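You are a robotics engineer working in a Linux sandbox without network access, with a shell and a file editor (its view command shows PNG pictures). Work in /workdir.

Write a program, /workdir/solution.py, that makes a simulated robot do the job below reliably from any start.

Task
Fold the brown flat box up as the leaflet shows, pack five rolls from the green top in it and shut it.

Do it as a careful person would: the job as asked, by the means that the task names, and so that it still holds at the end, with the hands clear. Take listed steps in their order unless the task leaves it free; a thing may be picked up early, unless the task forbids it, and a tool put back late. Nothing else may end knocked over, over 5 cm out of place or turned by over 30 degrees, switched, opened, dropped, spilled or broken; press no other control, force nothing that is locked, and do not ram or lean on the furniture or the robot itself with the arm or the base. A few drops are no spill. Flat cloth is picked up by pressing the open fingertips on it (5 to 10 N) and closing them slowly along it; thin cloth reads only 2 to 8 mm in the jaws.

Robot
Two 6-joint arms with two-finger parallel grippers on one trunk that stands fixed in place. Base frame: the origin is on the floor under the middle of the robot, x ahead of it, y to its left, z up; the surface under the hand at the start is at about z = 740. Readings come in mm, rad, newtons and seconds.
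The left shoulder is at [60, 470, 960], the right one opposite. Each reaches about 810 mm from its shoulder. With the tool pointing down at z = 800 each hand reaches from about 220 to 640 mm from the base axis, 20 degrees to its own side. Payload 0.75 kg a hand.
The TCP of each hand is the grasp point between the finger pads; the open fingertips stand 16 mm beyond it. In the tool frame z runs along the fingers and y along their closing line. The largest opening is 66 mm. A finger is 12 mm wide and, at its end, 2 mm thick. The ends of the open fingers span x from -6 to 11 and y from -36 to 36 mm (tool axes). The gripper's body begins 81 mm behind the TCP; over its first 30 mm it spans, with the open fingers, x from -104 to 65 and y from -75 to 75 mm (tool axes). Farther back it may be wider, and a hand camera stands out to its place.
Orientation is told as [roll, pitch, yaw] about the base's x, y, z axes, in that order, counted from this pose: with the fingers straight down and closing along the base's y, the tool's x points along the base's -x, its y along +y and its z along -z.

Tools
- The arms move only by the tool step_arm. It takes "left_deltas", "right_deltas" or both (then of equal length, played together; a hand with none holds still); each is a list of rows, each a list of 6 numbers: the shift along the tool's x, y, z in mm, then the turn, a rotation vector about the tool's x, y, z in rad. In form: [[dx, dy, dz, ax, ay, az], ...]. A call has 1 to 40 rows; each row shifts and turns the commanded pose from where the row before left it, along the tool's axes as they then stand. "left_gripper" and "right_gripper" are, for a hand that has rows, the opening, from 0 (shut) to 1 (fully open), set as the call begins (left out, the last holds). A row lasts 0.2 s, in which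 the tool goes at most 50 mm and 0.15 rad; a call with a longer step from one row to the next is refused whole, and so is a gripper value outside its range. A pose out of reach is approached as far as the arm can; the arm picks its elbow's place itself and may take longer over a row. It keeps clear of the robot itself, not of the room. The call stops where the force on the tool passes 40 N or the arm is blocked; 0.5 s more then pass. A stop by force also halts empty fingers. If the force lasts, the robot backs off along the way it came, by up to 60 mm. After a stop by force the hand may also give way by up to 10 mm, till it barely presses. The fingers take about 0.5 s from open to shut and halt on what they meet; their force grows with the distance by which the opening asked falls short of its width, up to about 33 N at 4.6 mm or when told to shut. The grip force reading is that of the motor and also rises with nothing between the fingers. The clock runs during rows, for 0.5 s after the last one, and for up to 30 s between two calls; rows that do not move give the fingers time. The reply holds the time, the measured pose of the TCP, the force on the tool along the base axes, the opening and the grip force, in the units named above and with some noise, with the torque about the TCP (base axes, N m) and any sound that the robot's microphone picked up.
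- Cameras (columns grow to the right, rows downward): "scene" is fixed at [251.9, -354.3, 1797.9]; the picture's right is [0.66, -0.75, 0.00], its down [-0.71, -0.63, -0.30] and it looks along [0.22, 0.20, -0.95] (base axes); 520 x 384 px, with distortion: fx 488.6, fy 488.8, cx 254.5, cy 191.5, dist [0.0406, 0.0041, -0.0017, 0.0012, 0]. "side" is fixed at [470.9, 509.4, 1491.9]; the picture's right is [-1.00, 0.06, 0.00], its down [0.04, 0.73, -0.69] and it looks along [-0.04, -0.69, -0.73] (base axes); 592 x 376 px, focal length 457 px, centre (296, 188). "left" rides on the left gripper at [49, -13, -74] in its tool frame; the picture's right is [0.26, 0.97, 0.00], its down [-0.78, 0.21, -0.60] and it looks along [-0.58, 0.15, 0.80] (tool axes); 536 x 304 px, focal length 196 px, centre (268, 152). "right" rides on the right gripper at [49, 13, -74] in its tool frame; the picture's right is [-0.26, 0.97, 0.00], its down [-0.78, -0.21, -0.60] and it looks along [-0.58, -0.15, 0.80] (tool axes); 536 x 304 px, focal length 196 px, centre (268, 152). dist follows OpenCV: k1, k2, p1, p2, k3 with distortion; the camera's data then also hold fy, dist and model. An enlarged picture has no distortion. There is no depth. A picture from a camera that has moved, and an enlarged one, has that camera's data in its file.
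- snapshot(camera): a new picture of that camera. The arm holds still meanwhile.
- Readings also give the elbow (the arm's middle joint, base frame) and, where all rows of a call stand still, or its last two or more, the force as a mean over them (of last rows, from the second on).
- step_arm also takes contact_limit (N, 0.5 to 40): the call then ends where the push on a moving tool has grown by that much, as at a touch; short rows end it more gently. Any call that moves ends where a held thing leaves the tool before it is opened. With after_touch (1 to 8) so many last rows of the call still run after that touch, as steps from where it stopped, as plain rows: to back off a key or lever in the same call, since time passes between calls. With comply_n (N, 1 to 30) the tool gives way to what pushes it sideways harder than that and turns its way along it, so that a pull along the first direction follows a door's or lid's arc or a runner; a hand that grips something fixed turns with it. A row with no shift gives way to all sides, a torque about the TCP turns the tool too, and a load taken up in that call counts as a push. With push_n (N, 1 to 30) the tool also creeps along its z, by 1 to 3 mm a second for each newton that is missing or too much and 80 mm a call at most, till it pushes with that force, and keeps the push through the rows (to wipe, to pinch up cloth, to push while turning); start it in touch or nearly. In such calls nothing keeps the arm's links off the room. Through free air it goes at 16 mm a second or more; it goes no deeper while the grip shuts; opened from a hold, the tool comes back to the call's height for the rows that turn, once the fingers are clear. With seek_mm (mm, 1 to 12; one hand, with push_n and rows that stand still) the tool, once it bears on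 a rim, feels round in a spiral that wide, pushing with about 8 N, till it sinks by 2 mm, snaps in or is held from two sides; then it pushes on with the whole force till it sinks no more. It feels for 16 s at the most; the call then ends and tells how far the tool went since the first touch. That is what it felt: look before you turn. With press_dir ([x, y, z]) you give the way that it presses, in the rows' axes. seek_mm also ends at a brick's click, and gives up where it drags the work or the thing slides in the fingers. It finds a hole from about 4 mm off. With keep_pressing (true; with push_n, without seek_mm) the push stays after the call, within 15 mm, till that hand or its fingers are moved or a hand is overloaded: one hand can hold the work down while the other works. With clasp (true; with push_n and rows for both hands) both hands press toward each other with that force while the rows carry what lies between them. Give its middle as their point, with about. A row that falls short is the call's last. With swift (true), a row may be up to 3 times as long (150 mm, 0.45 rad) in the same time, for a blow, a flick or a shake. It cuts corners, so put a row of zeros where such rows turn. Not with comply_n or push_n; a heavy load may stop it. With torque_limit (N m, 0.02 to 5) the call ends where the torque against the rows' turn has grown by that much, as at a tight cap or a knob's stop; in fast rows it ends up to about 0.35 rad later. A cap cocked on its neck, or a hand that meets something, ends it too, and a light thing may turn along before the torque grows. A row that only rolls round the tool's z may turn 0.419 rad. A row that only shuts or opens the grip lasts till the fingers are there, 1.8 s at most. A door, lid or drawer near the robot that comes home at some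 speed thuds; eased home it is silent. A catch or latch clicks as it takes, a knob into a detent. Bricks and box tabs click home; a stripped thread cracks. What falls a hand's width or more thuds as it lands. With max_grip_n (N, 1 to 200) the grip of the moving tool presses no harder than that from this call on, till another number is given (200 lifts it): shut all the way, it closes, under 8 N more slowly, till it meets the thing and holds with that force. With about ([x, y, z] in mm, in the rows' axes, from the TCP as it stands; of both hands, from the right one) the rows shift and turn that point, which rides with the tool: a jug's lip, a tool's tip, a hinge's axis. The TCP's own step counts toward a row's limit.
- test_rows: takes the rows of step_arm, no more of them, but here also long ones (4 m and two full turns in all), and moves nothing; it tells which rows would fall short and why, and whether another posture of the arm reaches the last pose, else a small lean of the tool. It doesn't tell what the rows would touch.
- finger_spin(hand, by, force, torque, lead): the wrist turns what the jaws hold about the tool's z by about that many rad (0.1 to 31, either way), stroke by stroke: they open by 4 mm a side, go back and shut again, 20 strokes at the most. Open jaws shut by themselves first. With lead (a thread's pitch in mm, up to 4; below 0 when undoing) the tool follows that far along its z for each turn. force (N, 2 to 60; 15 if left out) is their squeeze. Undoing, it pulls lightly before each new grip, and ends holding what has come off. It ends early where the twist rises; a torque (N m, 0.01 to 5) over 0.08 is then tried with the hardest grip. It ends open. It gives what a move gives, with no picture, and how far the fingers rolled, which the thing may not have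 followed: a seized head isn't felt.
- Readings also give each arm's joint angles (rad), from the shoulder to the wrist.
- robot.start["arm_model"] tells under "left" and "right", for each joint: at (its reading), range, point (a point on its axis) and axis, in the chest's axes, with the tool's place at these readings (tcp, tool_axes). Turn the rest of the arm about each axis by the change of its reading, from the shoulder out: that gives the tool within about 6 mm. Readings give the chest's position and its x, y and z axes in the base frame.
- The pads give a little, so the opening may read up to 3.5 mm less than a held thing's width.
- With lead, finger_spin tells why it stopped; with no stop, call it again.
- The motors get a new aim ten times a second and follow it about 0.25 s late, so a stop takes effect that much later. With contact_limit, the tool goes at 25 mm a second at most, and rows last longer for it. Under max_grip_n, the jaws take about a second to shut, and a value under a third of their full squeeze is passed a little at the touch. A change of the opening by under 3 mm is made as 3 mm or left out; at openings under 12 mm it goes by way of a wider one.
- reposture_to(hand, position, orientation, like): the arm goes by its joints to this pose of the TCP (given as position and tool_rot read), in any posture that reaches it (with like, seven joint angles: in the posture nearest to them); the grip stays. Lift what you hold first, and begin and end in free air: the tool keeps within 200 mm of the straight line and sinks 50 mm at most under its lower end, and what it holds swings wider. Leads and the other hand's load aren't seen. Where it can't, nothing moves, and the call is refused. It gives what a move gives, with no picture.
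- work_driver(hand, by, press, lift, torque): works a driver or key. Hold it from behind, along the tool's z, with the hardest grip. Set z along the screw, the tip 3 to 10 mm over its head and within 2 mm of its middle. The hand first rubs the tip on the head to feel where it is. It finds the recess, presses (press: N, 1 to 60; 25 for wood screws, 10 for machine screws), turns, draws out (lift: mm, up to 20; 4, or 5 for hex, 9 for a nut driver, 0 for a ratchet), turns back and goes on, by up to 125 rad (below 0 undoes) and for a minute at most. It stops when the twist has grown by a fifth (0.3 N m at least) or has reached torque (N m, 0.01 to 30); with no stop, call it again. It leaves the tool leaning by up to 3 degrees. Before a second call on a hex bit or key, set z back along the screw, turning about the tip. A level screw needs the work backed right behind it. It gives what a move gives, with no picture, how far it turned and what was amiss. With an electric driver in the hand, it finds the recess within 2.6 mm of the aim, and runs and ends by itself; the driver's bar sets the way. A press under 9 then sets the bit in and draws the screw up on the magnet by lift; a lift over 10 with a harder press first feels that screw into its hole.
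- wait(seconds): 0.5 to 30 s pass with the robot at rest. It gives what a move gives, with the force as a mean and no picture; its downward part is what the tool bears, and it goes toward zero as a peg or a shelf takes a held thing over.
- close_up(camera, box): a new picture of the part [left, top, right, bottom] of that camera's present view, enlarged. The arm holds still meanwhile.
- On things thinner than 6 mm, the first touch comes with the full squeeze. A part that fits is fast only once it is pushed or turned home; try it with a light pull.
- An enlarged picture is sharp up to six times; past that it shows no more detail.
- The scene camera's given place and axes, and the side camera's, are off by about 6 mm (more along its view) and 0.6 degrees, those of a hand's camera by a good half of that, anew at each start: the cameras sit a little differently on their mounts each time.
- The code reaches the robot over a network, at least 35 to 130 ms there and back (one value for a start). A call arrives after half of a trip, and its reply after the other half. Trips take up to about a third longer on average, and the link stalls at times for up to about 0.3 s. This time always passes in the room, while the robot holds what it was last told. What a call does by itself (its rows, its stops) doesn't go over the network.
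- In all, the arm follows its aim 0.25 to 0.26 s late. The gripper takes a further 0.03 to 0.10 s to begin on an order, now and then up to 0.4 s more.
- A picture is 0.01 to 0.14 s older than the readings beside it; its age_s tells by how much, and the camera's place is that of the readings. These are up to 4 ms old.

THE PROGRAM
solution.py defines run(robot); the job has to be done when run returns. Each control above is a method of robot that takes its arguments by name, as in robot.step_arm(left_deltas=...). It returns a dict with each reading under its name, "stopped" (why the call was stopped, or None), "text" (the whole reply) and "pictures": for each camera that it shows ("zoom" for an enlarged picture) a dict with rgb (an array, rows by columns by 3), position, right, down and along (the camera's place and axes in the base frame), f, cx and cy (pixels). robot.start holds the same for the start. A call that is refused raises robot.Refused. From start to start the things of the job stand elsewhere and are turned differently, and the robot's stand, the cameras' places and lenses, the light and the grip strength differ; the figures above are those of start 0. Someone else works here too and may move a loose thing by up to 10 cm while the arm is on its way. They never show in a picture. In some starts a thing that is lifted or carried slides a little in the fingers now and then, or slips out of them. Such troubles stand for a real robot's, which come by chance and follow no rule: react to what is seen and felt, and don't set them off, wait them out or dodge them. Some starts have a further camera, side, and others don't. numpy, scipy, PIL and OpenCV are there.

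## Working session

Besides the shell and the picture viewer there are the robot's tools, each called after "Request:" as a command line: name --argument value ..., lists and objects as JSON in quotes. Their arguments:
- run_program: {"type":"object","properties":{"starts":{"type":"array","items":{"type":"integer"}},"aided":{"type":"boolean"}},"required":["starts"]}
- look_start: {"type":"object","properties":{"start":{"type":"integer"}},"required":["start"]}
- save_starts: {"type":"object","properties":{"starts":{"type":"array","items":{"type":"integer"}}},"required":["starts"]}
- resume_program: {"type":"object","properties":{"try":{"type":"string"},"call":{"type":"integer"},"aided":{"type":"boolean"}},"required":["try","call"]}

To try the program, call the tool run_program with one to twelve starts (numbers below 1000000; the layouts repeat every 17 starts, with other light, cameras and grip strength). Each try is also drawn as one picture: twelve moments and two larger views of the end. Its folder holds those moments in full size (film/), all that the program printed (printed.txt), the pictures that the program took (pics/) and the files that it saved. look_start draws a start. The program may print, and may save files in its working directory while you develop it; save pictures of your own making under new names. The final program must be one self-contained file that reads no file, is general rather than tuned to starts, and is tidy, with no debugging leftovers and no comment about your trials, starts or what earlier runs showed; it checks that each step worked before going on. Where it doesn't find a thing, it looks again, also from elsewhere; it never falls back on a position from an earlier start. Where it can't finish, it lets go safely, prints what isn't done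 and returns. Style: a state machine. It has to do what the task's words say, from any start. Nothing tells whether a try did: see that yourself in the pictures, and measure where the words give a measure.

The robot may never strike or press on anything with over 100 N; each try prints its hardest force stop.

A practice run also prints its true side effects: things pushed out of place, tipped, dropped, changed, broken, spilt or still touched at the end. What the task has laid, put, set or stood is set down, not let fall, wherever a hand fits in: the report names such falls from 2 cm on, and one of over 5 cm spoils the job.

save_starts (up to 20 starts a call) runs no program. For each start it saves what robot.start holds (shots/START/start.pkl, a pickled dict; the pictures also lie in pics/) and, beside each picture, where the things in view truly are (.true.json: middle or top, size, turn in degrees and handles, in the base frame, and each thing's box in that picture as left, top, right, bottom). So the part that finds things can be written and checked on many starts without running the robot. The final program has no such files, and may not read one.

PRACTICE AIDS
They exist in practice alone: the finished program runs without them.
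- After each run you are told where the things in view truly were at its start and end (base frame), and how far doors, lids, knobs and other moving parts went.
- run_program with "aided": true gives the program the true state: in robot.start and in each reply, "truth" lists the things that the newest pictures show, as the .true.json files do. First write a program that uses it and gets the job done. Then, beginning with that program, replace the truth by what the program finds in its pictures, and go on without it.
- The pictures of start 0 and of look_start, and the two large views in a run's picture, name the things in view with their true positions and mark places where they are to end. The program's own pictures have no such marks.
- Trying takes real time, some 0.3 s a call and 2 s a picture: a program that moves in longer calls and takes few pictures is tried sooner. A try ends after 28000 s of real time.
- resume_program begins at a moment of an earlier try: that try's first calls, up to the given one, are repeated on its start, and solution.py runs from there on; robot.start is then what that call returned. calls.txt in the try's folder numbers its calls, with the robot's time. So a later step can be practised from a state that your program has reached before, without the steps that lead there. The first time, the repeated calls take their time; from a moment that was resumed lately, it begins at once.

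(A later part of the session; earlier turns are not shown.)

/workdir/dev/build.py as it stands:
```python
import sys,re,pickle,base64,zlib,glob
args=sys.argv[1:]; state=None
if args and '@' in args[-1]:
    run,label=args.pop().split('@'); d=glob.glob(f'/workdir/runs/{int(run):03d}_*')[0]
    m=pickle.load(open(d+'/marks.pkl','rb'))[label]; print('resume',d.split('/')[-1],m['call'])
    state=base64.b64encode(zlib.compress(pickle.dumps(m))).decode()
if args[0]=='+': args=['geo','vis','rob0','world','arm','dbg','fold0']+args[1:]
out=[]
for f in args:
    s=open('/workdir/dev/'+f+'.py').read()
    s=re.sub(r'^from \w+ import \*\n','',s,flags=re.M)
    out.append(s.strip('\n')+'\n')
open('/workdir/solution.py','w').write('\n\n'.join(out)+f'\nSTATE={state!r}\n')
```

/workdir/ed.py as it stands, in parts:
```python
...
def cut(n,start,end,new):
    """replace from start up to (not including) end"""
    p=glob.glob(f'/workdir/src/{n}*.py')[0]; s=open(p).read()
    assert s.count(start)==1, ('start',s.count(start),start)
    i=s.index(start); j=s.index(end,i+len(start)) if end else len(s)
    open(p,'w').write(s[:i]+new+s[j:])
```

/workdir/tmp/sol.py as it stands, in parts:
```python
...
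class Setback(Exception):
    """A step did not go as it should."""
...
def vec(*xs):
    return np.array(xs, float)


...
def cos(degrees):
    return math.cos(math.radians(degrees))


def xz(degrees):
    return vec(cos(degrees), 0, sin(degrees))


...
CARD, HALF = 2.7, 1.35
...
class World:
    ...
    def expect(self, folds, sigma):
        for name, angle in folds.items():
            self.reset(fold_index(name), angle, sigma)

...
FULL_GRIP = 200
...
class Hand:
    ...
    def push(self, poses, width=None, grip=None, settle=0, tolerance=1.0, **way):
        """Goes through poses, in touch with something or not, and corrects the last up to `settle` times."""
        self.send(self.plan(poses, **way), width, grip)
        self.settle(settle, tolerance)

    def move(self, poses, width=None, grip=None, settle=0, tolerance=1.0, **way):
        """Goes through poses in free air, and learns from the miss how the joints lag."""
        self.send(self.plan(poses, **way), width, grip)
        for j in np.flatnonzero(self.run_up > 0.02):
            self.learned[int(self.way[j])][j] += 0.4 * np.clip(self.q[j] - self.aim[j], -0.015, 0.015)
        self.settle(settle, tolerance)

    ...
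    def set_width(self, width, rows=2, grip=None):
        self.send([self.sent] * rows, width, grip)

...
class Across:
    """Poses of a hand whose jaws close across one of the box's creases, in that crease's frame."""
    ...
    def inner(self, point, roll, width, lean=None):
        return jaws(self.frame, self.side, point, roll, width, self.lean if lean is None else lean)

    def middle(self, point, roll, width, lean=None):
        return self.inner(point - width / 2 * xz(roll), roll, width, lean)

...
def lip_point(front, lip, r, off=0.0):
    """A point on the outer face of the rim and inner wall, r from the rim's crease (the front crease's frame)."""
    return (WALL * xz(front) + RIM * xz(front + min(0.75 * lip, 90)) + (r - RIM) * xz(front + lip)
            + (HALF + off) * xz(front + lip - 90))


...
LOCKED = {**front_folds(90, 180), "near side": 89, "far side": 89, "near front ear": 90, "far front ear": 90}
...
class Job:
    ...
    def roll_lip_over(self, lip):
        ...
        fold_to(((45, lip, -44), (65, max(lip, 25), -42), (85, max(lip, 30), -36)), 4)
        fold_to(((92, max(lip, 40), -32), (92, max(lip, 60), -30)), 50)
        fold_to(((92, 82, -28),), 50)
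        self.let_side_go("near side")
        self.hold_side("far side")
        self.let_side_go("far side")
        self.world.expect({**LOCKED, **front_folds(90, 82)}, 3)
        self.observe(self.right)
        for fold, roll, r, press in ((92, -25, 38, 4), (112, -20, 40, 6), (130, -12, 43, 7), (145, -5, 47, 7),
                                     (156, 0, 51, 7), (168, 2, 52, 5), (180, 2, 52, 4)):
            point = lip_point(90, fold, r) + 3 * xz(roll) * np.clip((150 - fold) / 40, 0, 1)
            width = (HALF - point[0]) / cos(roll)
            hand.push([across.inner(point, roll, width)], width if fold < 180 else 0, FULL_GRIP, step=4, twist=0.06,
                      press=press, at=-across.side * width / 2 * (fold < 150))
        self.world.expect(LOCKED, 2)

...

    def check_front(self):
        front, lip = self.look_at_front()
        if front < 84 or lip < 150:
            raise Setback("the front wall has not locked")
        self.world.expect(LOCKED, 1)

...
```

```bash
cd /workdir; cat src/2_vision.py; cat r.sh l.sh; cat build.py | head -60
```

```text
# -------------------------------------------------------------------------------------------------------- pictures

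def ramp(values, low, high):
    return np.clip((values - low) / (high - low), 0, 1)


class View:
    """One picture with its camera. Its layer `card` is 1 on brown card, -1 on the green top and 0 elsewhere."""

    def __init__(self, name, picture):
        self.name = name
        right, down = unit(picture["right"]), np.asarray(picture["down"], float)
        down = unit(down - right * (down @ right))
        self.given = frame(np.column_stack([right, down, np.cross(right, down)]), picture["position"])
        self.pose, self.joints = self.given, None
        self.f = vec(picture["f"], picture.get("fy", picture["f"]))
        self.centre = vec(picture["cx"], picture["cy"]) - 0.5
        self.dist = np.asarray(picture.get("dist", np.zeros(5)), float)
        self.size = picture["rgb"].shape[1::-1]
        smooth = cv2.GaussianBlur(picture["rgb"].astype(np.float32), (0, 0), 0.8) + 4.0
        self.light = np.ascontiguousarray(smooth[..., 1])
        self.white = np.log(np.minimum(smooth[..., 0], smooth[..., 2]))
        red, blue = np.log(smooth[..., 0] / self.light), np.log(smooth[..., 2] / self.light)
        self.tone = red - blue
        self.card = (ramp(red, 0.03, 0.09) * ramp(-blue, 0.11, 0.18) - ramp(-red, 0.08, 0.15)) * ramp(self.light, 14, 26)
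        self.shade = np.log(self.light + 15)
        self.hidden = np.zeros(self.size[::-1], np.uint8)

    def hide(self, tool, width):
        """Leaves a gripper's fingers out of what is taken for the box."""
        for side in (1, -1):
            rails = np.stack([finger_section(side, width, back) for back in (-2, 100)], 1)
            corners = np.vstack([clipped(rail) for rail in apply(inverse(self.pose) @ tool, rails)])
            if len(corners) >= 3:
                fill_hull(self.hidden, self.pixels(corners))

    def pixels(self, points):
        """Pixel places of points given in the camera's frame."""
        xy = points[..., :2] / np.maximum(points[..., 2:], 1.0)
        if self.dist.any():
            k1, k2, p1, p2, k3 = self.dist[:5]
            r2 = np.minimum((xy ** 2).sum(-1), 1.0)
            x, y = xy[..., 0], xy[..., 1]
            g = 1 + r2 * (k1 + r2 * (k2 + r2 * k3))
            xy = np.stack([x * g + 2 * p1 * x * y + p2 * (r2 + 2 * x * x),
                           y * g + p1 * (r2 + 2 * y * y) + 2 * p2 * x * y], -1)
        return xy * self.f + self.centre

    def project(self, points):
        return self.pixels(apply(inverse(self.pose), points))

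    def inside(self, pixels, margin=1.0):
        return ((pixels > margin) & (pixels < vec(*self.size) - 1 - margin)).all(-1)

    def shows(self, pixels, margin=1.0):
        return self.inside(pixels, margin) & (self.sample(self.hidden, pixels) == 0)

    @staticmethod
    def sample(layer, pixels):
        p = np.clip(pixels, -9, 9999).astype(np.float32)
        rows = p.reshape(len(p), -1, 2)
        values = cv2.remap(layer, rows[..., 0], rows[..., 1], cv2.INTER_LINEAR, borderMode=cv2.BORDER_REPLICATE)
        return values.reshape(p.shape[:-1])

    def from_above(self, layer, grid):
        """A layer's values at a grid of points, and which of them are in the picture."""
        at = self.project(grid)
        return self.sample(layer, at), self.inside(at) & (apply(inverse(self.pose), grid)[..., 2] > 0)


def finger_section(side, width, back):
    """The corners of a finger, with some room round it, so far behind its tip (tool frame)."""
    return np.array([(x, side * (width / 2 + y), TIP[2] - back)
                     for x in (-3 - 0.35 * back, 8 + 0.22 * back) for y in (-1 + 0.05 * back, 4 + 0.46 * back)])


def level_grid(low, high, cell, z):
    x, y = np.meshgrid(np.arange(low[0], high[0], cell), np.arange(low[1], high[1], cell), indexing="ij")
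    return np.dstack([x, y, np.full(x.shape, z)])


def on_panel(name, points):
    """Which points of a panel's plane lie within its outline."""
    corners = np.array(PANELS[name][3], float)
    sides, to = np.roll(corners, -1, 0) - corners, points[:, None, :2] - corners
    return (sides[:, 0] * to[..., 1] > sides[:, 1] * to[..., 0]).all(1)


def make_edges(name, spacing=4.0):
    """Points along a panel's edges, the edge's direction there, and whether it is cut rather than creased."""
    corners = np.array(PANELS[name][3], float)
    points, ways = [], []
    for a, b in zip(corners, np.roll(corners, -1, 0)):
        count = int(np.linalg.norm(b - a) / spacing)
        for i in range(count):
            point = a + (b - a) * (i + 0.5) / count
            on_tab = name == "inner" and point[1] > 190 and 38 < abs(point[0]) < 78
            if not on_tab:
                points.append([*point, 0.0])
                ways.append([*unit(b - a), 0.0])
    points, ways = np.array(points), np.array(ways)
    return points, ways, ~np.any([on_panel(other, points + 2 * np.cross(ways, EZ)) for other in PANELS], 0)


EDGES = {name: make_edges(name) for name in PANELS}


def clipped(polygon, nearest=8.0):
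    """The part of a polygon that lies before the camera."""
    if polygon[:, 2].min() >= nearest:
        return polygon
    out = []
    for a, b in zip(polygon, np.roll(polygon, -1, 0)):
        if a[2] >= nearest:
            out.append(a)
        if (a[2] >= nearest) != (b[2] >= nearest):
            out.append(a + (b - a) * (nearest - a[2]) / (b[2] - a[2]))
    return np.array(out).reshape(-1, 3)


def fill_hull(mask, pixels):
    cv2.fillConvexPoly(mask, cv2.convexHull((np.clip(pixels, -8000, 8000) * 8).astype(np.int32)), 1, shift=3)


def box_mask(view, box_in_camera, frames, panels=PANELS):
    mask = np.zeros(view.size[::-1], np.uint8)
    for name in panels:
        faces = np.split(apply(box_in_camera @ frames[name], CORNERS[name]), 2)
        corners = np.vstack([clipped(face) for face in faces])
        if len(corners) >= 3:
            fill_hull(mask, view.pixels(corners))
    return mask


def edges_in_view(view, name, panel_in_camera):
    """A panel's edge points in the picture: on the panel, their pixels, normals there, and pixels for a mm."""
    points, ways, _ = EDGES[name]
    placed = apply(panel_in_camera, points)
    at = view.pixels(placed)
    keep = (placed[:, 2] > 25) & view.shows(at, 3)
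    along = (view.pixels(apply(panel_in_camera, points + ways)) - at)[keep]
    normals = along[:, ::-1] * (1, -1) / np.maximum(np.linalg.norm(along, axis=1), 1e-6)[:, None]
    return points[keep], at[keep], normals, view.f[0] / placed[keep, 2]


def card_edges(view, at, normals, halves):
    """How far along each normal, within so many pixels, brown card gives way to green or grey; nan where it doesn't."""
    index, rows = np.arange(49), np.arange(len(at))
    steps = np.outer(halves, np.linspace(-1, 1, 49))
    lines = at[:, None] + normals[:, None] * steps[..., None]
    tone, card, light = (view.sample(layer, lines) for layer in (view.tone, view.card, view.light))
    seen = view.shows(lines, 0)
    ahead = index + 2 * np.clip(np.round(62 / halves), 1, 14).astype(int)[:, None]
    beyond = rows[:, None], np.minimum(ahead, 48)
    ground = ((card < -0.3) | ((np.abs(tone) < 0.15) & (light > 60))) & seen
    drop = tone - tone[beyond]
    good = (drop > 0.3) & (card > 0.5) & seen & ground[beyond] & (ahead <= 48)
    j = np.argmax(np.where(good, drop - 0.1 * np.abs(index + ahead - 48) / 24, -9), 1)
    part = np.clip((tone - tone[beyond][rows, j, None]) / np.maximum(drop[rows, j, None], 0.3), 0, 1)
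    part = part * ((index >= j[:, None]) & (index <= ahead[rows, j, None]))
    return np.where(good[rows, j], steps[rows, j] + (part.sum(1) - 0.5) * halves / 24, np.nan)


class Outline:
    """The points where the card is seen to end against the green top, near the model's outline."""

    def __init__(self, view, box_in_camera, frames, reach, panels):
        self.view, self.groups = view, []
        mask = box_mask(view, box_in_camera, frames)
        for name in panels:
            placed = box_in_camera @ frames[name]
            points, middle, normals, scales = edges_in_view(view, name, placed)
            for normal in (normals, -normals) if len(points) else ():
                rise = ((view.pixels(apply(placed, points + EZ)) - middle) * normal).sum(1)
                edge = points + np.outer(np.sign(rise), EZ) * CARD / 2
                at = view.pixels(apply(placed, edge))
                beyond = at[:, None] + normal[:, None] * (1.5 + np.outer(scales, [0.5, 2.0, 4.0]))[..., None]
                free = view.sample(mask, beyond).max(1) == 0
                if free.any():
                    offsets = card_edges(view, at, normal, np.maximum(reach * scales, 2.0) + 3.0)
                    found = free & np.isfinite(offsets)
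                    if found.any():
                        self.groups.append((name, edge[found], (at + normal * offsets[:, None])[found],
                                            (normal / np.maximum(scales, 1.5)[:, None])[found]))
        self.count = sum(len(group[1]) for group in self.groups)

    def misfit(self, box_in_camera, frames):
        return np.concatenate([((self.view.pixels(apply(box_in_camera @ frames[name], points)) - at) * normals).sum(1)
                               for name, points, at, normals in self.groups])


def outline_clash(view, box_in_camera, frames):
    """The share of the model's outline at which the picture shows green within it or card outside it."""
    mask = box_mask(view, box_in_camera, frames)
    agree = clash = 0
    for name in PANELS:
        _, at, normals, scales = edges_in_view(view, name, box_in_camera @ frames[name])
        if len(at):
            step = normals * (2 + 4 * scales)[:, None]
            probes = np.stack([at + step, at - step], 1)
            within = view.sample(mask, probes) > 0
            seen = view.sample(view.card, probes) * np.where(within, 1, -1)
            seen = seen[(within[:, 0] != within[:, 1]) & view.shows(probes).all(1)]
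            agree += (seen > 0.5).all(1).sum()
            clash += (seen < -0.5).any(1).sum()
    return (clash + 2) / (agree + clash + 2)


def edge_support(view, box_in_camera, frames, panels=PANELS, play=1.0):
    """How much of these panels' edges the picture shows within `play` mm of the model's, and how much it lacks."""
    placed = {name: box_in_camera @ frames[name] for name in PANELS}
    points = np.vstack([apply(placed[name], EDGES[name][0]) for name in panels])
    ways = np.vstack([EDGES[name][1] @ placed[name][:3, :3].T for name in panels])
    cut = np.concatenate([EDGES[name][2] for name in panels])
    at = view.pixels(points)
    visible = (points[:, 2] > 25) & view.shows(at, 3)
    for name in PANELS:
        into = inverse(placed[name])
        eye, local = into[:3, 3], apply(into, points)
        behind = local[:, 2] * np.sign(eye[2]) < -1.0
        through = eye + (local - eye) * (eye[2] / np.where(behind, eye[2] - local[:, 2], 1))[:, None]
        visible &= ~(behind & on_panel(name, through))
    if not visible.any():
        return np.zeros(2)
    along = (view.pixels(points + ways) - at)[visible]
    length = np.maximum(np.linalg.norm(along, axis=1), 1e-6)
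    normals = along[:, ::-1] * (1, -1) / length[:, None]
    halves = (HALF + play) * view.f[0] / points[visible, 2] + 0.5
    lines = at[visible, None] + normals[:, None] * np.outer(halves, np.linspace(-1, 1, 9))[..., None]
    (shade, tone, card), (shade2, tone2, card2) = (
        [view.sample(layer, lines + k * normals[:, None]) for layer in (view.shade, view.tone, view.card)]
        for k in (-1.2, 1.2))
    step = np.maximum(ramp(np.abs(shade - shade2), 0.06, 0.16), ramp(np.abs(tone - tone2), 0.12, 0.3))
    found = (step * (np.maximum(card, card2) > 0.4) * (np.minimum(shade, shade2) > 3.75)).max(1)
    known = cut[visible] & (np.abs(card) > 0.4).all(1) & (np.abs(card2) > 0.4).all(1)
    _, cell = np.unique(at[visible] // 8 @ (1, 1000), return_inverse=True)
    crowding = np.maximum(np.bincount(cell, np.minimum(length, 2.5))[cell] / 2.5, 1)
    return np.array([found, known * (1 - found)]) @ (np.minimum(length, 1) / crowding)


def likeness(view, box_in_camera, frames, panels=PANELS, play=1.0):
    """A score for the edges that the model shares with the picture, and for the card rather than green it covers."""
    covered = view.card[box_mask(view, box_in_camera, frames) > view.hidden].sum()
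    scale = view.f[0] / (view.given[2, 3] - TABLE_Z)
    return edge_support(view, box_in_camera, frames, panels, play) @ (1, -0.7) + covered / scale ** 2 / 80


def likely_folds(view, box_in_camera, folds, options, count=4):
    """The few options for some folds, unlike each other, whose edges the picture shows best."""
    moving = carried_by(options[0])
    scores = [likeness(view, box_in_camera, panel_frames({**folds, **option}), moving, 2.0) for option in options]
    chosen = []
    for index in np.argsort(scores)[::-1]:
        option = options[index]
        if len(chosen) < count and all(max(abs(option[name] - other[name]) for name in option) > 8 for other in chosen):
            chosen.append(option)
    return chosen


def find_box(view, folds, near, yaws):
    """Place and yaw at which the box's shape best fits the card that a fixed camera sees, and how well."""
    cell, half = 4.0, 96
    grid = level_grid((-60, -900), (960, 560), cell, TABLE_Z)
    card, seen = view.from_above(view.card, grid)
    card = (card * seen).astype(np.float32)
    frames, eye = panel_frames(folds), view.pose[:3, 3]
    best = (-np.inf, None)
    for yaw in yaws:
        shape = np.zeros((2 * half + 1, 2 * half + 1), np.uint8)
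        for name in PANELS:
            rays = apply(on_table(*near, yaw) @ frames[name], CORNERS[name]) - eye
            shadow = (eye + rays * (TABLE_Z - eye[2]) / rays[:, 2:])[:, :2]
            fill_hull(shape, ((shadow - near) / cell + half)[:, ::-1])
        around = cv2.dilate(shape, np.ones((13, 13), np.uint8)) - shape
        score = cv2.filter2D(card, -1, (shape / shape.sum() - around / around.sum()).astype(np.float32) / 2,
                             borderType=cv2.BORDER_CONSTANT)
        i, j = np.unravel_index(np.argmax(score), score.shape)
        best = max(best, (score[i, j], (*grid[i, j, :2], yaw)), key=lambda entry: entry[0])
    return vec(*best[1]), best[0]


def find_rolls(view, low, high, floor=TABLE_Z, cell=1.5):
    """Middles of the white rolls that lie flat between two corners, the clearest first."""
    grid = level_grid(np.subtract(low, 40), np.add(high, 40), cell, floor + ROLL_HEIGHT)
    white, seen = view.from_above(view.white, grid)
    card, _ = view.from_above(view.card, grid)
    offsets = level_grid((-39, -39), (39.1, 39.1), cell, 0)
    radius, angle = np.hypot(offsets[..., 0], offsets[..., 1]), np.arctan2(offsets[..., 1], offsets[..., 0])

    def mean(layer, inner, outer, part=True):
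        area = ((radius >= inner) & (radius < outer) & part).astype(np.float32)
        return cv2.filter2D(layer.astype(np.float32), -1, area / area.sum(), borderType=cv2.BORDER_CONSTANT)

    ring = np.sort([mean(white, 16, 26, np.cos(angle - k * math.pi / 4) > 0.92) for k in range(8)], 0)[1]
    contrast = np.minimum(ring - mean(white, 0, 10), ring - mean(white, 29, 37))
    valid = (mean(seen, 0, 37) > 0.99) & (mean(np.abs(card), 29, 39) > 0.3)
    sharp = np.where(valid & (contrast > 0.3), mean(white, 21, 27) - mean(white, 27.5, 33), 0)
    rolls = []
    while sharp.max() > 0.15:
        middle = grid[np.unravel_index(np.argmax(sharp), sharp.shape)]
        distance = np.linalg.norm(grid - middle, axis=2)
        weights = np.where(distance < 5, np.maximum(sharp - 0.85 * sharp.max(), 0), 0)
        rolls.append(np.tensordot(weights, grid[..., :2], 2) / weights.sum())
        sharp[distance < 45] = 0
    return rolls


def fingertip_outline(side, width):
    """Points on the outline of one fingertip as its hand camera sees it, with the outline's direction (tool frame)."""
    a, b, c = (vec(x, side * (width / 2 + y), TIP[2]) for x, y in ((-2.1, 0), (7.2, 0), (7.2, 3.1)))
    from_a, from_c = vec(-0.35, side * 0.1, -1), vec(0.22, side * 0.39, -1)
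    backs = np.arange(3, 30, 2.5)
    points = [a + (b - a) * t for t in (0.25, 0.4, 0.6, 0.75)]
    points += [a + from_a * t for t in backs] + [c + from_c * t for t in backs]
    return np.array(points), np.array([EX] * 4 + [-from_a] * len(backs) + [from_c] * len(backs))


def robust_step(misfit, jac, x, centre, prior, scale, noise=0.0):
    """Least squares with Cauchy weights and a Gaussian prior, linear about x; gives the estimate and its information."""
    y = x
    for _ in range(4):
        r = misfit + jac @ (y - x)
        w = 1 / (1 + (r / scale) ** 2) / max(scale, noise) ** 2
        info = jac.T @ (jac * w[:, None]) + prior
        y = y - np.linalg.solve(info, jac.T @ (w * r) + prior @ (y - centre))
    return y, info


def fit_mount(view, mount, width):
    """The hand camera's true place on the tool, from where it sees the open fingertips; None if it doesn't see them."""
    x, sigma = np.zeros(6), vec(2.5, 2.5, 4, 0.005, 0.005, 0.005)
    for reach in (14, 8, 4, 2, 2):
        into, found = inverse(mount @ nudge(x)), []
        steps = np.arange(-reach - 3, reach + 3.01, 0.25)
        for side in (1, -1):
            points, ways = fingertip_outline(side, width)
            at = view.pixels(apply(into, points))
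            along = view.pixels(apply(into, points + ways)) - at
            normals = side * along[:, ::-1] * (1, -1) / np.linalg.norm(along, axis=1)[:, None]
            lines = view.sample(view.light, at[:, None] + normals[:, None] * steps[:, None])
            for point, pixel, normal, line in zip(points, at, normals, lines):
                dark, bright = line[:-20], line[20:]
                score = np.where((dark < 0.55 * bright) & (dark < 70), (bright - dark) / (dark + 20), 0)
                j = int(np.argmax(score))
                if score[j] > 0.6:
                    part = np.clip((bright[j] - line[j:j + 21]) / (bright[j] - dark[j]), 0, 1)
                    found.append((point, pixel + normal * (steps[j] + (part.sum() - 0.5) * 0.25), normal))
        if len(found) < 30:
            return None
        points, pixels, normals = (np.array(column) for column in zip(*found))

        def misfit(y):
            return ((view.pixels(apply(inverse(mount @ nudge(y)), points)) - pixels) * normals).sum(1)

        jac = np.column_stack([(misfit(x + e) - misfit(x)) / e.sum() for e in np.diag(sigma * 1e-3)])
        x, _ = robust_step(misfit(x), jac, x, np.zeros(6), np.diag(sigma ** -2), reach / 5)
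    return mount @ nudge(x) if (np.abs(misfit(x)) < 0.5).sum() >= 36 else None
#!/bin/bash
# r.sh [pattern] [cols] [tail]: all starts of the newest run
n=$(ls /workdir/runs | sort | tail -1 | cut -d_ -f1)
for d in /workdir/runs/${RUN:-$n}_*; do echo "#### $(basename $d)"; grep -E "${1:-MARK|SETBACK|END|Error|SHOT}" $d/log.txt | cut -c1-${2:-200} | tail -${3:-1000}; done
#!/bin/bash
# l.sh START [grep-pattern] [cols]
d=$(ls -d /workdir/runs/*_start$1 | sort | tail -1); echo $d; grep -E "${2:-.}" $d/log.txt | cut -c1-${3:-190}
#!/usr/bin/env python3
"""build.py final | dev [RUN@label] [K=V ...]"""
import sys,glob,pickle,base64,zlib,os
args=sys.argv[1:]
parts=[open(f).read().strip('\n') for f in sorted(glob.glob('/workdir/src/[0-9]_*.py'))]
src='\n\n\n'.join(parts)+'\n'
open('/workdir/tmp/sol.py','w').write(src)
if not args: sys.exit()
if args[0]=='dev':
    state=None; opts={}; ms=[]
    for a in args[1:]:
        if '=' in a: k,v=a.split('=',1); opts[k]=v
        elif '@' in a:
            run,label=a.split('@'); run,_,st=run.partition('/'); d=glob.glob(f'/workdir/runs/{int(run):03d}_'+(f'start{st}' if st else '*'))[0]
            marks=pickle.load(open(d+'/marks.pkl','rb'))
            key=[k for k in marks if k==label] or [k for k in marks if k.startswith(label)]
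            m=marks[key[0]]; print('resume',d.split('/')[-1],key[0],m['call'])
            ms.append(m); state=base64.b64encode(zlib.compress(pickle.dumps(ms))).decode()
    src+=f'\n\nSTATE={state!r}\nOPTS={opts!r}\n'+open('/workdir/src/dev.py').read()
    if 'extra' in opts: src+='\n\n'+open('/workdir/src/'+opts['extra']+'.py').read()
open('/workdir/solution.py','w').write(src)
```

```bash
cd /workdir; RUN=075 ./l.sh 1 "" 230 | sed -n '/MARK lock/,$p' | cut -c1-230
```

```text
=== MARK lock.390 real 126
391 644s roll_lip_over:1474 L15 tip -32,226,46 miss 3,0,3 w4 g0 F-5,3,5 | FBE=90 FS=70 front=42 inner=1 NBE=88 NS=69 rim=25 box 403 -79 0 
392 646s unpin:1306 R6 tip -2,-63,99 miss -1,1,0 w46 g0 F-0,-0,-7 | FBE=90 FS=70 front=41 inner=1 NBE=88 NFE=88 NS=69 rim=25 box 402 -78 0 
393 647s hold_side:1449 R6 tip -112,-24,75 miss 4,1,-0 w49 g0 F8,8,-5 | FFE=89 front=41 inner=1 NBE=88 NFE=88 NS=69 rim=25 box 402 -78 0 
394 649s hold_side:1451 R3 tip -114,-25,32 miss 1,0,2 w49 g0 F2,-0,4 | FFE=89 front=41 inner=1 NBE=88 NFE=88 NS=69 rim=25 box 402 -78 0 
395 650s hold_side:1451 R1 tip -115,-23,30 miss 0,2,-0 w49 g0 F1,1,4 | FFE=89 front=41 inner=1 NBE=88 NFE=88 NS=69 rim=25 box 402 -78 0 
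396 651s hold_side:1452 R3 tip -103,-24,31 miss 1,1,1 w2 g21 F-8,-7,4 | FBE=90 front=41 inner=1 NBE=88 NFE=88 NS=92 rim=25 box 407 -78 0 
397 652s hold_side:1454 R3 tip -103,-24,30 miss 2,1,0 w2 g21 F-2,-1,12 | FBE=90 front=41 inner=1 NBE=88 NFE=88 NS=92 rim=25 box 408 -78 0 
398 653s roll_lip_over:1477 L2 tip -32,209,20 miss 3,2,0 w4 g0 F-7,6,5 | FFE=89 front=41 inner=1 NBE=88 NFE=88 NS=92 rim=25 box 408 -78 0 
399 654s roll_lip_over:1477 L1 tip -34,207,19 miss 1,0,-1 w4 g0 F-6,7,5 | FFE=89 front=41 inner=1 NBE=88 NFE=88 NS=92 rim=25 box 408 -78 0 
400 657s roll_lip_over:1478 L13 tip -33,152,50 miss 2,1,-1 w4 g0 F-0,2,-7 | FFE=89 front=41 inner=1 NBE=88 NFE=88 NS=92 rim=25 box 408 -78 0 
401 662s fold_to:1471 L22 tip -33,82,78 miss 2,3,-4 w4 g0 F-7,12,3 | FFE=89 FS=70 front=84 inner=2 NBE=88 NFE=90 NS=92 rim=28 box 408 -78 0 
402 663s fold_to:1471 L1 tip -35,79,80 miss 0,1,-2 w4 g0 F4,-2,-7 | FFE=89 front=85 inner=2 NBE=88 NFE=90 NS=92 rim=28 box 408 -78 0 
403 665s fold_to:1471 L8 tip -33,75,61 miss 2,-1,3 w51 g0 F-8,13,7 | FFE=108 FS=72 front=90 inner=10 NBE=88 NFE=90 NS=92 rim=50 box 408 -78 0 
404 666s fold_to:1471 L1 tip -34,75,61 miss 1,-2,2 w51 g0 F4,-2,9 | FFE=108 FS=72 front=90 inner=10 NBE=88 NFE=90 NS=92 rim=51 box 408 -78 0 
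405 667s fold_to:1471 L3 tip -33,71,53 miss 2,-1,5 w50 g0 F-10,14,10 | FFE=118 FS=77 front=90 inner=11 NBE=88 NFE=90 NS=92 rim=64 box 408 -78 0 
406 668s fold_to:1471 L1 tip -33,71,52 miss 2,-1,4 w51 g1 F3,-2,12 | FFE=118 FS=78 front=90 inner=12 NBE=88 NFE=90 NS=92 rim=65 box 408 -78 0 
407 669s let_side_go:1458 R1 tip -102,-24,30 miss 3,1,0 w2 g21 F10,8,-8 | FFE=119 FS=78 front=90 inner=12 NBE=88 NFE=90 NS=92 rim=66 box 408 -78 0 
408 670s let_side_go:1459 R1 tip -104,-24,30 miss 2,1,1 w30 g0 F6,6,-8 | FFE=119 FS=78 front=90 inner=12 NBE=88 NFE=90 NS=92 rim=66 box 408 -78 0 
409 671s let_side_go:1460 R2 tip -104,-22,82 miss 2,3,2 w30 g0 F3,2,-6 | FFE=119 FS=78 front=90 inner=12 NBE=88 NFE=90 NS=92 rim=66 box 408 -78 0 
410 673s hold_side:1449 R10 tip 113,-24,75 miss -3,1,-0 w48 g0 F-14,-8,2 | FBE=90 FFE=119 FS=79 front=90 inner=12 NFE=90 NS=92 rim=67 box 408 -78 0 
411 675s hold_side:1451 R3 tip 114,-23,27 miss -1,2,-3 w48 g0 F2,2,3 | FBE=90 FFE=120 FS=79 front=90 inner=12 NFE=90 NS=92 rim=68 box 408 -78 0 
412 675s hold_side:1451 R1 tip 115,-24,29 miss -1,1,-1 w48 g0 F13,9,-6 | FBE=90 FFE=120 FS=79 front=90 inner=12 NFE=90 NS=88 rim=68 box 408 -78 0 
413 677s hold_side:1452 R3 tip 107,-25,32 miss 3,-0,2 w2 g21 F16,8,-1 | FBE=90 FFE=90 FS=92 front=90 inner=10 NFE=90 NS=89 rim=76 box 406 -78 -1 
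414 677s let_side_go:1458 R1 tip 105,-25,31 miss -0,0,1 w2 g20 F-12,-7,3 | FBE=90 FFE=90 FS=91 front=90 inner=9 NFE=90 NS=89 rim=79 box 405 -78 -1 
415 678s let_side_go:1459 R1 tip 105,-25,31 miss 0,0,1 w30 g0 F-12,-6,3 | FBE=90 FFE=90 FS=89 front=90 inner=9 NFE=90 NS=89 rim=80 box 405 -78 -1 
416 680s let_side_go:1460 R3 tip 108,-24,86 miss 1,1,6 w30 g0 F-1,-0,-6 | FBE=90 FFE=90 FS=89 front=90 inner=9 NFE=90 NS=89 rim=80 box 405 -78 -1 
417 SEE right roll_lip_over:1486 ok clash 0.01 0.1s box 399 -83 -1.0 err [-6. -5. -0.] rim=62/80 inner=20/9
418 681s roll_lip_over:1491 L3 tip -36,70,41 miss -1,6,-6 w40 g0 F-8,14,7 | FBE=90 FFE=90 FS=90 front=90 inner=11 NBE=88 NFE=90 NS=90 rim=93 box 405 -76 -1 
419 682s roll_lip_over:1491 L3 tip -35,70,29 miss -0,6,-7 w41 g1 F-6,12,8 | FBE=90 FFE=90 FS=90 front=90 inner=27 NBE=88 NFE=90 NS=90 rim=98 box 405 -76 -1 
420 684s roll_lip_over:1491 L3 tip -37,71,19 miss -2,6,-10 w36 g1 F-7,11,7 | FBE=90 FFE=90 FS=90 front=90 inner=44 NBE=88 NFE=90 NS=90 rim=98 box 405 -74 -1 
421 685s roll_lip_over:1491 L3 tip -39,74,11 miss -4,7,-10 w32 g2 F-7,15,7 | FBE=90 FFE=90 FS=90 front=90 inner=55 NBE=88 NFE=90 NS=90 rim=98 box 405 -73 -1 
422 686s roll_lip_over:1491 L2 tip -38,72,9 miss -3,3,-6 w27 g20 F-11,19,13 | FBE=90 FFE=90 FS=90 front=90 inner=61 NBE=88 NFE=90 NS=90 rim=97 box 405 -76 -1 
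423 687s roll_lip_over:1491 L2 tip -38,73,9 miss -3,-1,-2 w27 g20 F-10,18,12 | FBE=90 FFE=90 FS=90 front=90 inner=61 NBE=88 NFE=90 NS=90 rim=97 box 405 -76 -1 
424 688s roll_lip_over:1491 L2 tip -38,75,9 miss -3,-3,-0 w26 g17 F10,-20,-2 | FBE=90 FFE=90 FS=90 front=89 inner=64 NBE=88 NFE=90 NS=90 rim=96 box 405 -75 -1 
425 690s click_tabs:1504 L2 tip -38,75,9 miss -3,-3,-0 w36 g1 F-1,3,0 | FBE=90 FFE=90 FS=89 front=88 inner=60 NBE=88 NFE=90 NS=89 rim=90 box 405 -70 -2 
426 691s click_tabs:1505 L3 tip -40,81,19 miss -0,3,-5 w37 g3 F9,-17,-7 | FBE=90 FFE=90 FS=89 front=88 inner=62 NBE=88 NFE=90 NS=89 rim=86 box 402 -63 -2 UP 750 3 
427 692s click_tabs:1505 L1 tip -41,79,21 miss -1,1,-2 w37 g3 F8,-12,-8 | FBE=90 FFE=90 FS=89 front=88 inner=62 NBE=88 NFE=90 NS=89 rim=86 box 401 -65 -3 UP 751 3 
428 694s click_tabs:1506 L3 tip -41,78,23 miss -1,0,-0 w22 g20 F5,-8,-6 | FBE=89 FFE=90 FS=89 front=89 inner=78 NBE=88 NFE=90 NS=89 rim=86 box 401 -73 -2 UP 752 3 
429 695s click_tabs:1509 L4 tip -46,82,12 miss -6,4,-11 w22 g19 F-7,15,6 | FBE=89 FFE=90 FS=89 front=89 inner=79 NBE=88 NFE=90 NS=89 rim=86 box 398 -68 -1 UP 743 1 
430 696s click_tabs:1509 L3 tip -46,82,12 miss -6,4,-12 w22 g21 F-7,17,6 | FBE=89 FFE=92 FS=89 front=90 inner=85 NBE=88 NFE=92 NS=89 rim=80 box 398 -69 -1 
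431 698s click_tabs:1509 L3 tip -46,79,15 miss -6,1,-9 w22 g20 F-7,19,10 | FBE=89 FFE=92 FS=89 front=91 inner=89 NBE=88 NFE=92 NS=89 rim=78 box 398 -72 -1 UP 744 2 
432 699s click_tabs:1509 L3 tip -47,79,11 miss -7,1,-12 w16 g16 F-8,21,7 | FBE=89 FFE=90 FS=88 front=90 inner=110 NBE=88 NFE=90 NS=88 rim=71 box 398 -80 0 
433 700s click_tabs:1509 L2 tip -47,78,14 miss -7,-0,-9 w16 g21 F-8,22,10 | FBE=89 FFE=90 FS=88 front=90 inner=106 NBE=88 NFE=90 NS=88 rim=74 box 398 -82 -1 UP 743 1 
434 702s click_tabs:1510 L4 tip -45,80,15 miss -5,2,-8 w8 g20 F8,-18,-7 | FBE=89 FFE=90 FS=89 front=90 inner=105 NBE=88 NFE=90 NS=89 rim=75 box 400 -77 0 UP 748 0 
435 703s click_tabs:1511 L2 tip -45,80,17 miss -5,2,-6 w40 g0 F5,-13,-5 | FBE=89 FFE=90 FS=88 front=90 inner=102 NBE=88 NFE=90 NS=88 rim=77 box 400 -74 0 
436 704s click_tabs:1512 L2 tip -42,80,78 miss -2,2,-3 w40 g0 F-2,2,-7 | FBE=89 FFE=90 FS=89 front=90 inner=102 NBE=88 NFE=90 NS=89 rim=77 box 400 -74 0 
437 706s look_at_front:1423 L8 tip -46,123,123 miss -1,-1,-1 w66 g0 F11,-15,-2 | FBE=89 FFE=90 FS=89 front=90 inner=102 NFE=90 NS=89 rim=77 box 400 -74 0 
438 SEE left look_at_front:1423 ok clash 0.01 0.8s box 395 -77 -0.9 err [-5.1 -2.9 -0.9] front=90/90 rim=81/77 inner=98/102
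439 712s park:1204 R23 tip -91,-525,240 miss -2,0,-4 w66 g0 F-6,3,-5 | FBE=89 FFE=90 FS=89 front=90 inner=102 NBE=88 NFE=90 NS=89 rim=77 box 400 -74 0 
440 714s hold_front:1361 L8 tip 38,79,70 miss -2,1,-6 w36 g0 F3,-4,4 | FBE=89 FFE=90 FS=89 front=90 inner=102 NBE=88 NFE=90 NS=89 rim=77 box 400 -74 0 
441 SEE left hold_front:1362 ok clash 0.06 0.1s box 394 -79 -0.7 err [-6.3 -5.  -0.7] rim=82/77 inner=98/102 NBE=82/88
442 716s hold_front:1363 L5 tip 38,80,10 miss -2,2,-6 w36 g0 F-8,11,4 | FBE=89 FFE=90 FS=89 front=90 inner=102 NFE=90 NS=89 rim=77 box 400 -74 0 
443 717s hold_front:1363 L1 tip 40,76,13 miss -0,-2,-2 w36 g0 F13,-20,-6 | FBE=89 FFE=90 FS=89 front=90 inner=102 NFE=90 NS=89 rim=77 box 400 -74 0 
444 718s hold_front:1364 L2 tip 39,76,14 miss -1,-2,-1 w8 g21 F1,-2,0 | FBE=89 FFE=90 FS=89 front=90 inner=103 NFE=90 NS=89 rim=78 box 398 -77 0 
445 720s click_tabs:1504 L2 tip 39,75,15 miss -1,-3,-1 w36 g0 F10,-14,-6 | FBE=89 FFE=90 FS=89 front=90 inner=101 NFE=90 NS=89 rim=78 box 399 -77 0 
446 720s click_tabs:1505 L1 tip 39,76,22 miss -1,-2,-1 w36 g0 F11,-18,-6 | FBE=89 FFE=90 FS=89 front=90 inner=101 NFE=90 NS=89 rim=78 box 399 -77 0 
447 721s click_tabs:1505 L1 tip 40,78,23 miss -0,0,-1 w36 g0 F12,-19,-7 | FBE=89 FFE=90 FS=89 front=90 inner=101 NFE=90 NS=89 rim=78 box 399 -77 0 
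448 723s click_tabs:1506 L3 tip 41,79,23 miss 1,1,-0 w9 g21 F11,-19,0 | back=-2 FBE=89 FFE=90 FS=89 front=90 inner=100 NFE=90 NS=89 rim=81 box 400 -75 0 UP 746 3 [heard: click, click]
449 724s click_tabs:1510 L2 tip 39,77,23 miss -1,-1,-1 w8 g21 F-10,19,6 | FBE=89 FFE=90 FS=89 front=90 inner=100 NFE=90 NS=89 rim=81 box 398 -76 0 
450 726s click_tabs:1511 L2 tip 39,78,23 miss -1,-0,-1 w40 g0 F-3,5,0 | FBE=89 FFE=90 FS=89 front=90 inner=98 NFE=90 NS=89 rim=81 box 399 -76 0 
451 727s click_tabs:1512 L3 tip 41,74,84 miss 1,-4,3 w40 g0 F-2,2,-8 | FBE=89 FFE=90 FS=89 front=90 inner=98 NBE=88 NFE=90 NS=89 rim=81 box 399 -76 0 
452 729s look_at_front:1423 L8 tip -46,124,124 miss -1,-0,0 w66 g0 F10,-16,-3 | FBE=89 FFE=90 FS=89 front=90 inner=98 NBE=88 NFE=90 NS=89 rim=81 box 399 -76 0 
453 SEE left look_at_front:1423 ok clash 0.01 0.8s box 392 -78 -0.4 err [-6.7 -2.4 -0.4] front=89/90 rim=82/81 inner=98/98 NBE=82/88
=== MARK lid_flaps.453 real 174
SHOT end FBE=89 FFE=90 FS=89 front=90 inner=98 NBE=88 NFE=90 NS=89 rim=81 box 399 -76 0 [[330.0, 215.0, 750.0, 0.0], [398.0, 213.0, 750.0, 0.0], [460.0, 214.0, 750.0, 0.0], [526.0, 215.0, 750.0, 0.0], [593.0, 215.0, 750.0, 0.0]]
END real 175 offsets [ 0.1  0.1  0.   0.9  0.3 -0.7] [ 0.5 -0.3  0.8 -2.9  1.1 -1.4]
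```

```bash
cd /workdir; for s in 0 15; do grep -E "roll_lip_over|click_tabs" runs/070_start$s/log.txt | cut -c1-215 | sed -E 's/ (FBE|NBE|NFE|FFE|NS|FS)=[0-9]+//g' | tail -24; echo; done; ls runs | tr '\n' ' ' | tail -c 1200
```

```text
372 555s roll_lip_over:1532 L16 tip -35,226,42 miss 0,1,-1 w3 g0 F-1,1,4 | front=42 inner=1 rim=24 box 422 -109 -1 
379 564s roll_lip_over:1535 L2 tip -32,209,21 miss 3,2,0 w3 g0 F-7,7,6 | front=6 inner=1 rim=24 box 428 -109 -1 
380 565s roll_lip_over:1535 L1 tip -34,208,19 miss 1,0,-1 w3 g0 F-9,6,4 | front=6 inner=1 rim=24 box 428 -109 -1 
381 568s roll_lip_over:1536 L13 tip -27,157,50 miss 8,6,-1 w3 g0 F1,6,-4 | front=10 inner=10 rim=47 box 430 -112 -2 
398 SEE right roll_lip_over:1544 ok clash 0.01 0.1s box 421 -111 -1.6 err [-4.6 -0.5 -0.6] rim=62/80 inner=20/11
399 592s roll_lip_over:1549 L3 tip -38,69,43 miss -3,4,-4 w40 g1 F-10,15,7 | front=90 inner=9 rim=89 box 429 -109 -2 
400 594s roll_lip_over:1549 L3 tip -37,69,33 miss -2,4,-3 w40 g0 F-9,14,9 | front=91 inner=20 rim=98 box 429 -109 -2 
401 595s roll_lip_over:1549 L3 tip -37,71,22 miss -2,5,-6 w35 g2 F-8,13,7 | front=90 inner=42 rim=98 box 429 -108 -2 
402 596s roll_lip_over:1549 L3 tip -38,72,13 miss -3,5,-8 w32 g2 F-10,20,6 | front=90 inner=52 rim=98 box 429 -106 -2 
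403 597s roll_lip_over:1549 L2 tip -37,72,11 miss -2,3,-3 w26 g13 F-12,21,11 | front=90 inner=60 rim=98 box 429 -109 -2 
404 598s roll_lip_over:1549 L2 tip -37,71,11 miss -2,-2,0 w24 g33 F-10,17,8 | front=89 inner=64 rim=96 box 429 -110 -2 
405 600s roll_lip_over:1549 L2 tip -37,76,12 miss -2,-2,2 w14 g26 F8,-13,4 | front=89 inner=100 rim=72 box 429 -111 -2 
406 601s click_tabs:1562 L2 tip -37,78,10 miss -2,-0,1 w36 g0 F9,-14,-1 | front=90 inner=109 rim=70 box 429 -112 -2 
407 602s click_tabs:1563 L3 tip -41,80,20 miss -1,2,-3 w36 g0 F10,-17,-6 | front=90 inner=109 rim=70 box 429 -112 -2 
408 603s click_tabs:1563 L1 tip -41,79,22 miss -1,1,-2 w36 g0 F9,-15,-6 | front=90 inner=109 rim=70 box 429 -112 -2 
409 605s click_tabs:1564 L3 tip -40,78,23 miss -0,0,-0 w9 g33 F8,-13,-0 | back=-2 front=90 inner=109 rim=70 box 430 -111 -2 UP 745 2 
410 606s click_tabs:1567 L4 tip -40,79,22 miss -0,1,-1 w8 g33 F-6,15,9 | front=90 inner=106 rim=74 box 430 -110 -2 
411 607s click_tabs:1567 L3 tip -40,79,22 miss -0,1,-1 w9 g33 F-6,17,10 | front=90 inner=102 rim=78 box 430 -110 -1 
412 609s click_tabs:1567 L3 tip -41,78,22 miss -1,-0,-2 w10 g33 F-6,19,11 | front=90 inner=100 rim=80 box 430 -111 -1 [heard: click, click]
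413 610s click_tabs:1568 L2 tip -43,78,22 miss -3,0,-2 w8 g33 F10,-19,-2 | back=-1 front=90 inner=100 rim=80 box 428 -111 -1 
414 611s click_tabs:1569 L2 tip -45,80,17 miss -5,2,-7 w40 g0 F9,-19,-5 | front=90 inner=99 rim=80 box 428 -111 -1 
415 612s click_tabs:1570 L2 tip -41,78,79 miss -1,0,-2 w40 g0 F-2,3,-6 | front=90 inner=99 rim=80 box 428 -111 -1 

398 615s roll_lip_over:1532 L15 tip -33,225,46 miss 2,-1,3 w5 g0 F-1,-1,4 | front=41 inner=12 rim=16 box 416 -109 -1 
405 624s roll_lip_over:1535 L2 tip -35,209,20 miss 0,2,0 w5 g0 F-6,7,5 | front=7 inner=12 rim=16 box 425 -109 -1 
406 625s roll_lip_over:1535 L1 tip -33,208,20 miss 2,1,0 w5 g0 F-5,5,5 | front=7 inner=12 rim=16 box 425 -109 -1 
407 628s roll_lip_over:1536 L13 tip -32,153,51 miss 3,5,-2 w4 g0 F-3,5,-4 | front=15 inner=24 rim=31 box 426 -111 -2 
424 SEE right roll_lip_over:1544 ok clash 0.01 0.1s box 427 -113 -2.8 err [ 4.5 -0.8  0.2] rim=62/65 inner=20/26
425 653s roll_lip_over:1549 L4 tip -40,67,43 miss -5,2,-5 w40 g1 F-11,12,7 | front=90 inner=28 rim=76 box 425 -110 -3 
426 655s roll_lip_over:1549 L3 tip -38,69,29 miss -3,5,-8 w40 g1 F-11,13,8 | front=90 inner=30 rim=98 box 426 -110 -3 
427 656s roll_lip_over:1549 L3 tip -39,72,17 miss -4,7,-12 w38 g1 F-11,13,5 | front=90 inner=46 rim=98 box 426 -108 -4 
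428 658s roll_lip_over:1549 L3 tip -38,74,10 miss -3,7,-11 w32 g2 F-11,18,7 | front=90 inner=54 rim=98 box 426 -106 -4 
429 659s roll_lip_over:1549 L2 tip -37,72,9 miss -2,3,-6 w25 g22 F-12,21,9 | front=89 inner=64 rim=97 box 427 -111 -4 
430 660s roll_lip_over:1549 L2 tip -37,72,9 miss -2,-1,-2 w25 g29 F-14,18,9 | front=89 inner=65 rim=95 box 427 -111 -4 
431 662s roll_lip_over:1549 L2 tip -37,80,9 miss -2,1,-1 w9 g11 F11,-18,-3 | front=90 inner=110 rim=70 box 427 -112 -4 
432 663s click_tabs:1562 L2 tip -37,80,8 miss -2,2,-1 w36 g0 F10,-16,-2 | front=90 inner=109 rim=70 box 427 -111 -4 
433 664s click_tabs:1563 L3 tip -41,81,19 miss -1,3,-4 w36 g0 F11,-17,-4 | front=90 inner=109 rim=70 box 427 -111 -4 
434 665s click_tabs:1563 L1 tip -42,79,22 miss -2,1,-2 w36 g0 F8,-12,-6 | front=90 inner=109 rim=70 box 427 -111 -4 
435 666s click_tabs:1564 L3 tip -43,79,22 miss -3,1,-1 w9 g29 F8,-13,-1 | back=-2 front=90 inner=109 rim=70 box 428 -111 -3 UP 745 2 
436 668s click_tabs:1567 L4 tip -42,80,22 miss -2,2,-2 w8 g29 F-9,16,14 | front=90 inner=110 rim=70 box 428 -109 -3 
437 669s click_tabs:1567 L3 tip -42,81,21 miss -2,2,-2 w9 g29 F-9,18,12 | front=90 inner=105 rim=76 box 428 -110 -3 
438 671s click_tabs:1567 L3 tip -43,78,21 miss -3,0,-2 w10 g29 F-11,21,12 | front=90 inner=100 rim=80 box 428 -113 -3 [heard: click, click]
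439 672s click_tabs:1568 L2 tip -45,79,21 miss -5,1,-3 w8 g29 F11,-18,-0 | back=-1 front=90 inner=101 rim=80 box 426 -111 -3 
440 673s click_tabs:1569 L2 tip -46,80,19 miss -6,1,-4 w40 g0 F10,-17,-5 | front=90 inner=100 rim=79 box 426 -111 -3 
441 674s click_tabs:1570 L2 tip -42,78,79 miss -2,0,-2 w40 g0 F-1,3,-6 | front=90 inner=100 rim=79 box 426 -111 -3 

002_start4 003_start15 004_start14 005_start14 006_start14 007_start14 008_start8 009_start8 010_start2 011_start2 012_start2 013_start2 014_start2 015_start2 016_start2 017_start2 018_start2 019_start2 020_start2 021_start2 022_start2 023_start2 024_start2 025_start2 026_start2 027_start2 028_start2 029_start2 030_start2 031_start2 032_start2 033_start2 034_start2 035_start2 036_start2 037_start2 038_start2 039_start2 040_start2 041_start2 042_start2 043_start2 044_start2 045_start2 046_start2 047_start2 048_start2 049_start2 050_start2 051_start2 052_start2 053_start2 054_start2 055_start2 056_start2 057_start2 058_start2 059_start2 060_start2 061_start2 061_start5 062_start2 062_start5 063_start2 063_start5 064_start2 064_start5 064_start7 065_start1 065_start7 066_start1 066_start2 067_start1 067_start2 068_start1 068_start11 068_start2 068_start5 068_start7 068_start8 069_start2 070_start0 070_start1 070_start11 070_start15 070_start3 070_start4 070_start5 070_start7 071_start7 072_start1 072_start11 072_start3 072_start5 072_start7 073_start1 074_start1 075_start1 
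```

```bash
cd /workdir; cat ed.py; python3 - <<'E'
from ed import *
cut(6,'''        for fold, roll, r, press in ((92, -25, 38, 4)''','''    def check_front(self):''','''        for fold, roll, r, press in ((92, -25, 38, 4), (112, -20, 40, 5), (130, -12, 43, 6), (145, -5, 47, 6),
                                     (154, 0, 51, 6)):
            point = lip_point(90, fold, r) + 3 * xz(roll) * np.clip((150 - fold) / 40, 0, 1)
            width = (HALF - point[0]) / cos(roll)
            hand.push([across.inner(point, roll, width)], width, FULL_GRIP, step=4, twist=0.06,
                      press=press, at=-across.side * width / 2 * (fold < 150))
        self.close_walls(across)
        self.world.expect(LOCKED, 2)

    def close_walls(self, across):
        """Squeezes the inner wall's foot to the front wall, with the jaws rolled so that they lift it over the base."""
        hand = self.left
        for roll in (15, 20, 25):
            hand.set_width(52, rows=1)
            hand.move([across.inner(vec(-33, 0, 8), roll, 52)], step=8, twist=0.08, settle=1)
            hand.push([across.inner(vec(-26, 0, 8), roll, 38)], 38, step=4)
            hand.push([across.inner(vec(-18, 0, 9), roll, 22)], 0, step=2, press=2)
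            hand.set_width(0, rows=3)
            if hand.width < 11 + 0.7 * roll:
                return
        raise Setback("the inner wall does not come to the front wall")

    def click_tabs(self, along):
        """Squeezes the two front walls together and rocks them until the tabs have clicked into the base."""
        hand = self.left
        across = Across(hand, "front", along, -22)

        def pose(width, height, roll):
            return across.middle(vec(-3.5, 0, height), roll, width)

        if hand.clicks < 2:
            hand.set_width(36, grip=FULL_GRIP)
            hand.move([pose(36, 22, -6)], step=15, settle=1)
            hand.set_width(0, rows=3)
        for roll in (0, 5, 10, 15, 18):
            if hand.clicks < 2:
                hand.push([pose(10, 22, roll)], twist=0.03, press=4)
        hand.push([pose(10, 22, 0)], press=2)
        hand.set_width(40)
        hand.move([pose(40, 80, 0)])

''')
E
./build.py dev 075/1@lock truth=1 stop=lid_flaps setbacks=0
```

```text
"""usage in heredoc: from ed import *; sub(file, old, new)"""
import glob
def sub(n,old,new,count=1):
    p=glob.glob(f'/workdir/src/{n}*.py')[0]; s=open(p).read()
    assert s.count(old)>=1, ('missing',n,old[:80])
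    assert count!=1 or s.count(old)==1, ('many',n,old[:80])
    open(p,'w').write(s.replace(old,new))
def cut(n,start,end,new):
    """replace from start up to (not including) end"""
    p=glob.glob(f'/workdir/src/{n}*.py')[0]; s=open(p).read()
    assert s.count(start)==1, ('start',s.count(start),start)
    i=s.index(start); j=s.index(end,i+len(start)) if end else len(s)
    open(p,'w').write(s[:i]+new+s[j:])
resume 075_start1 lock.390 390
```

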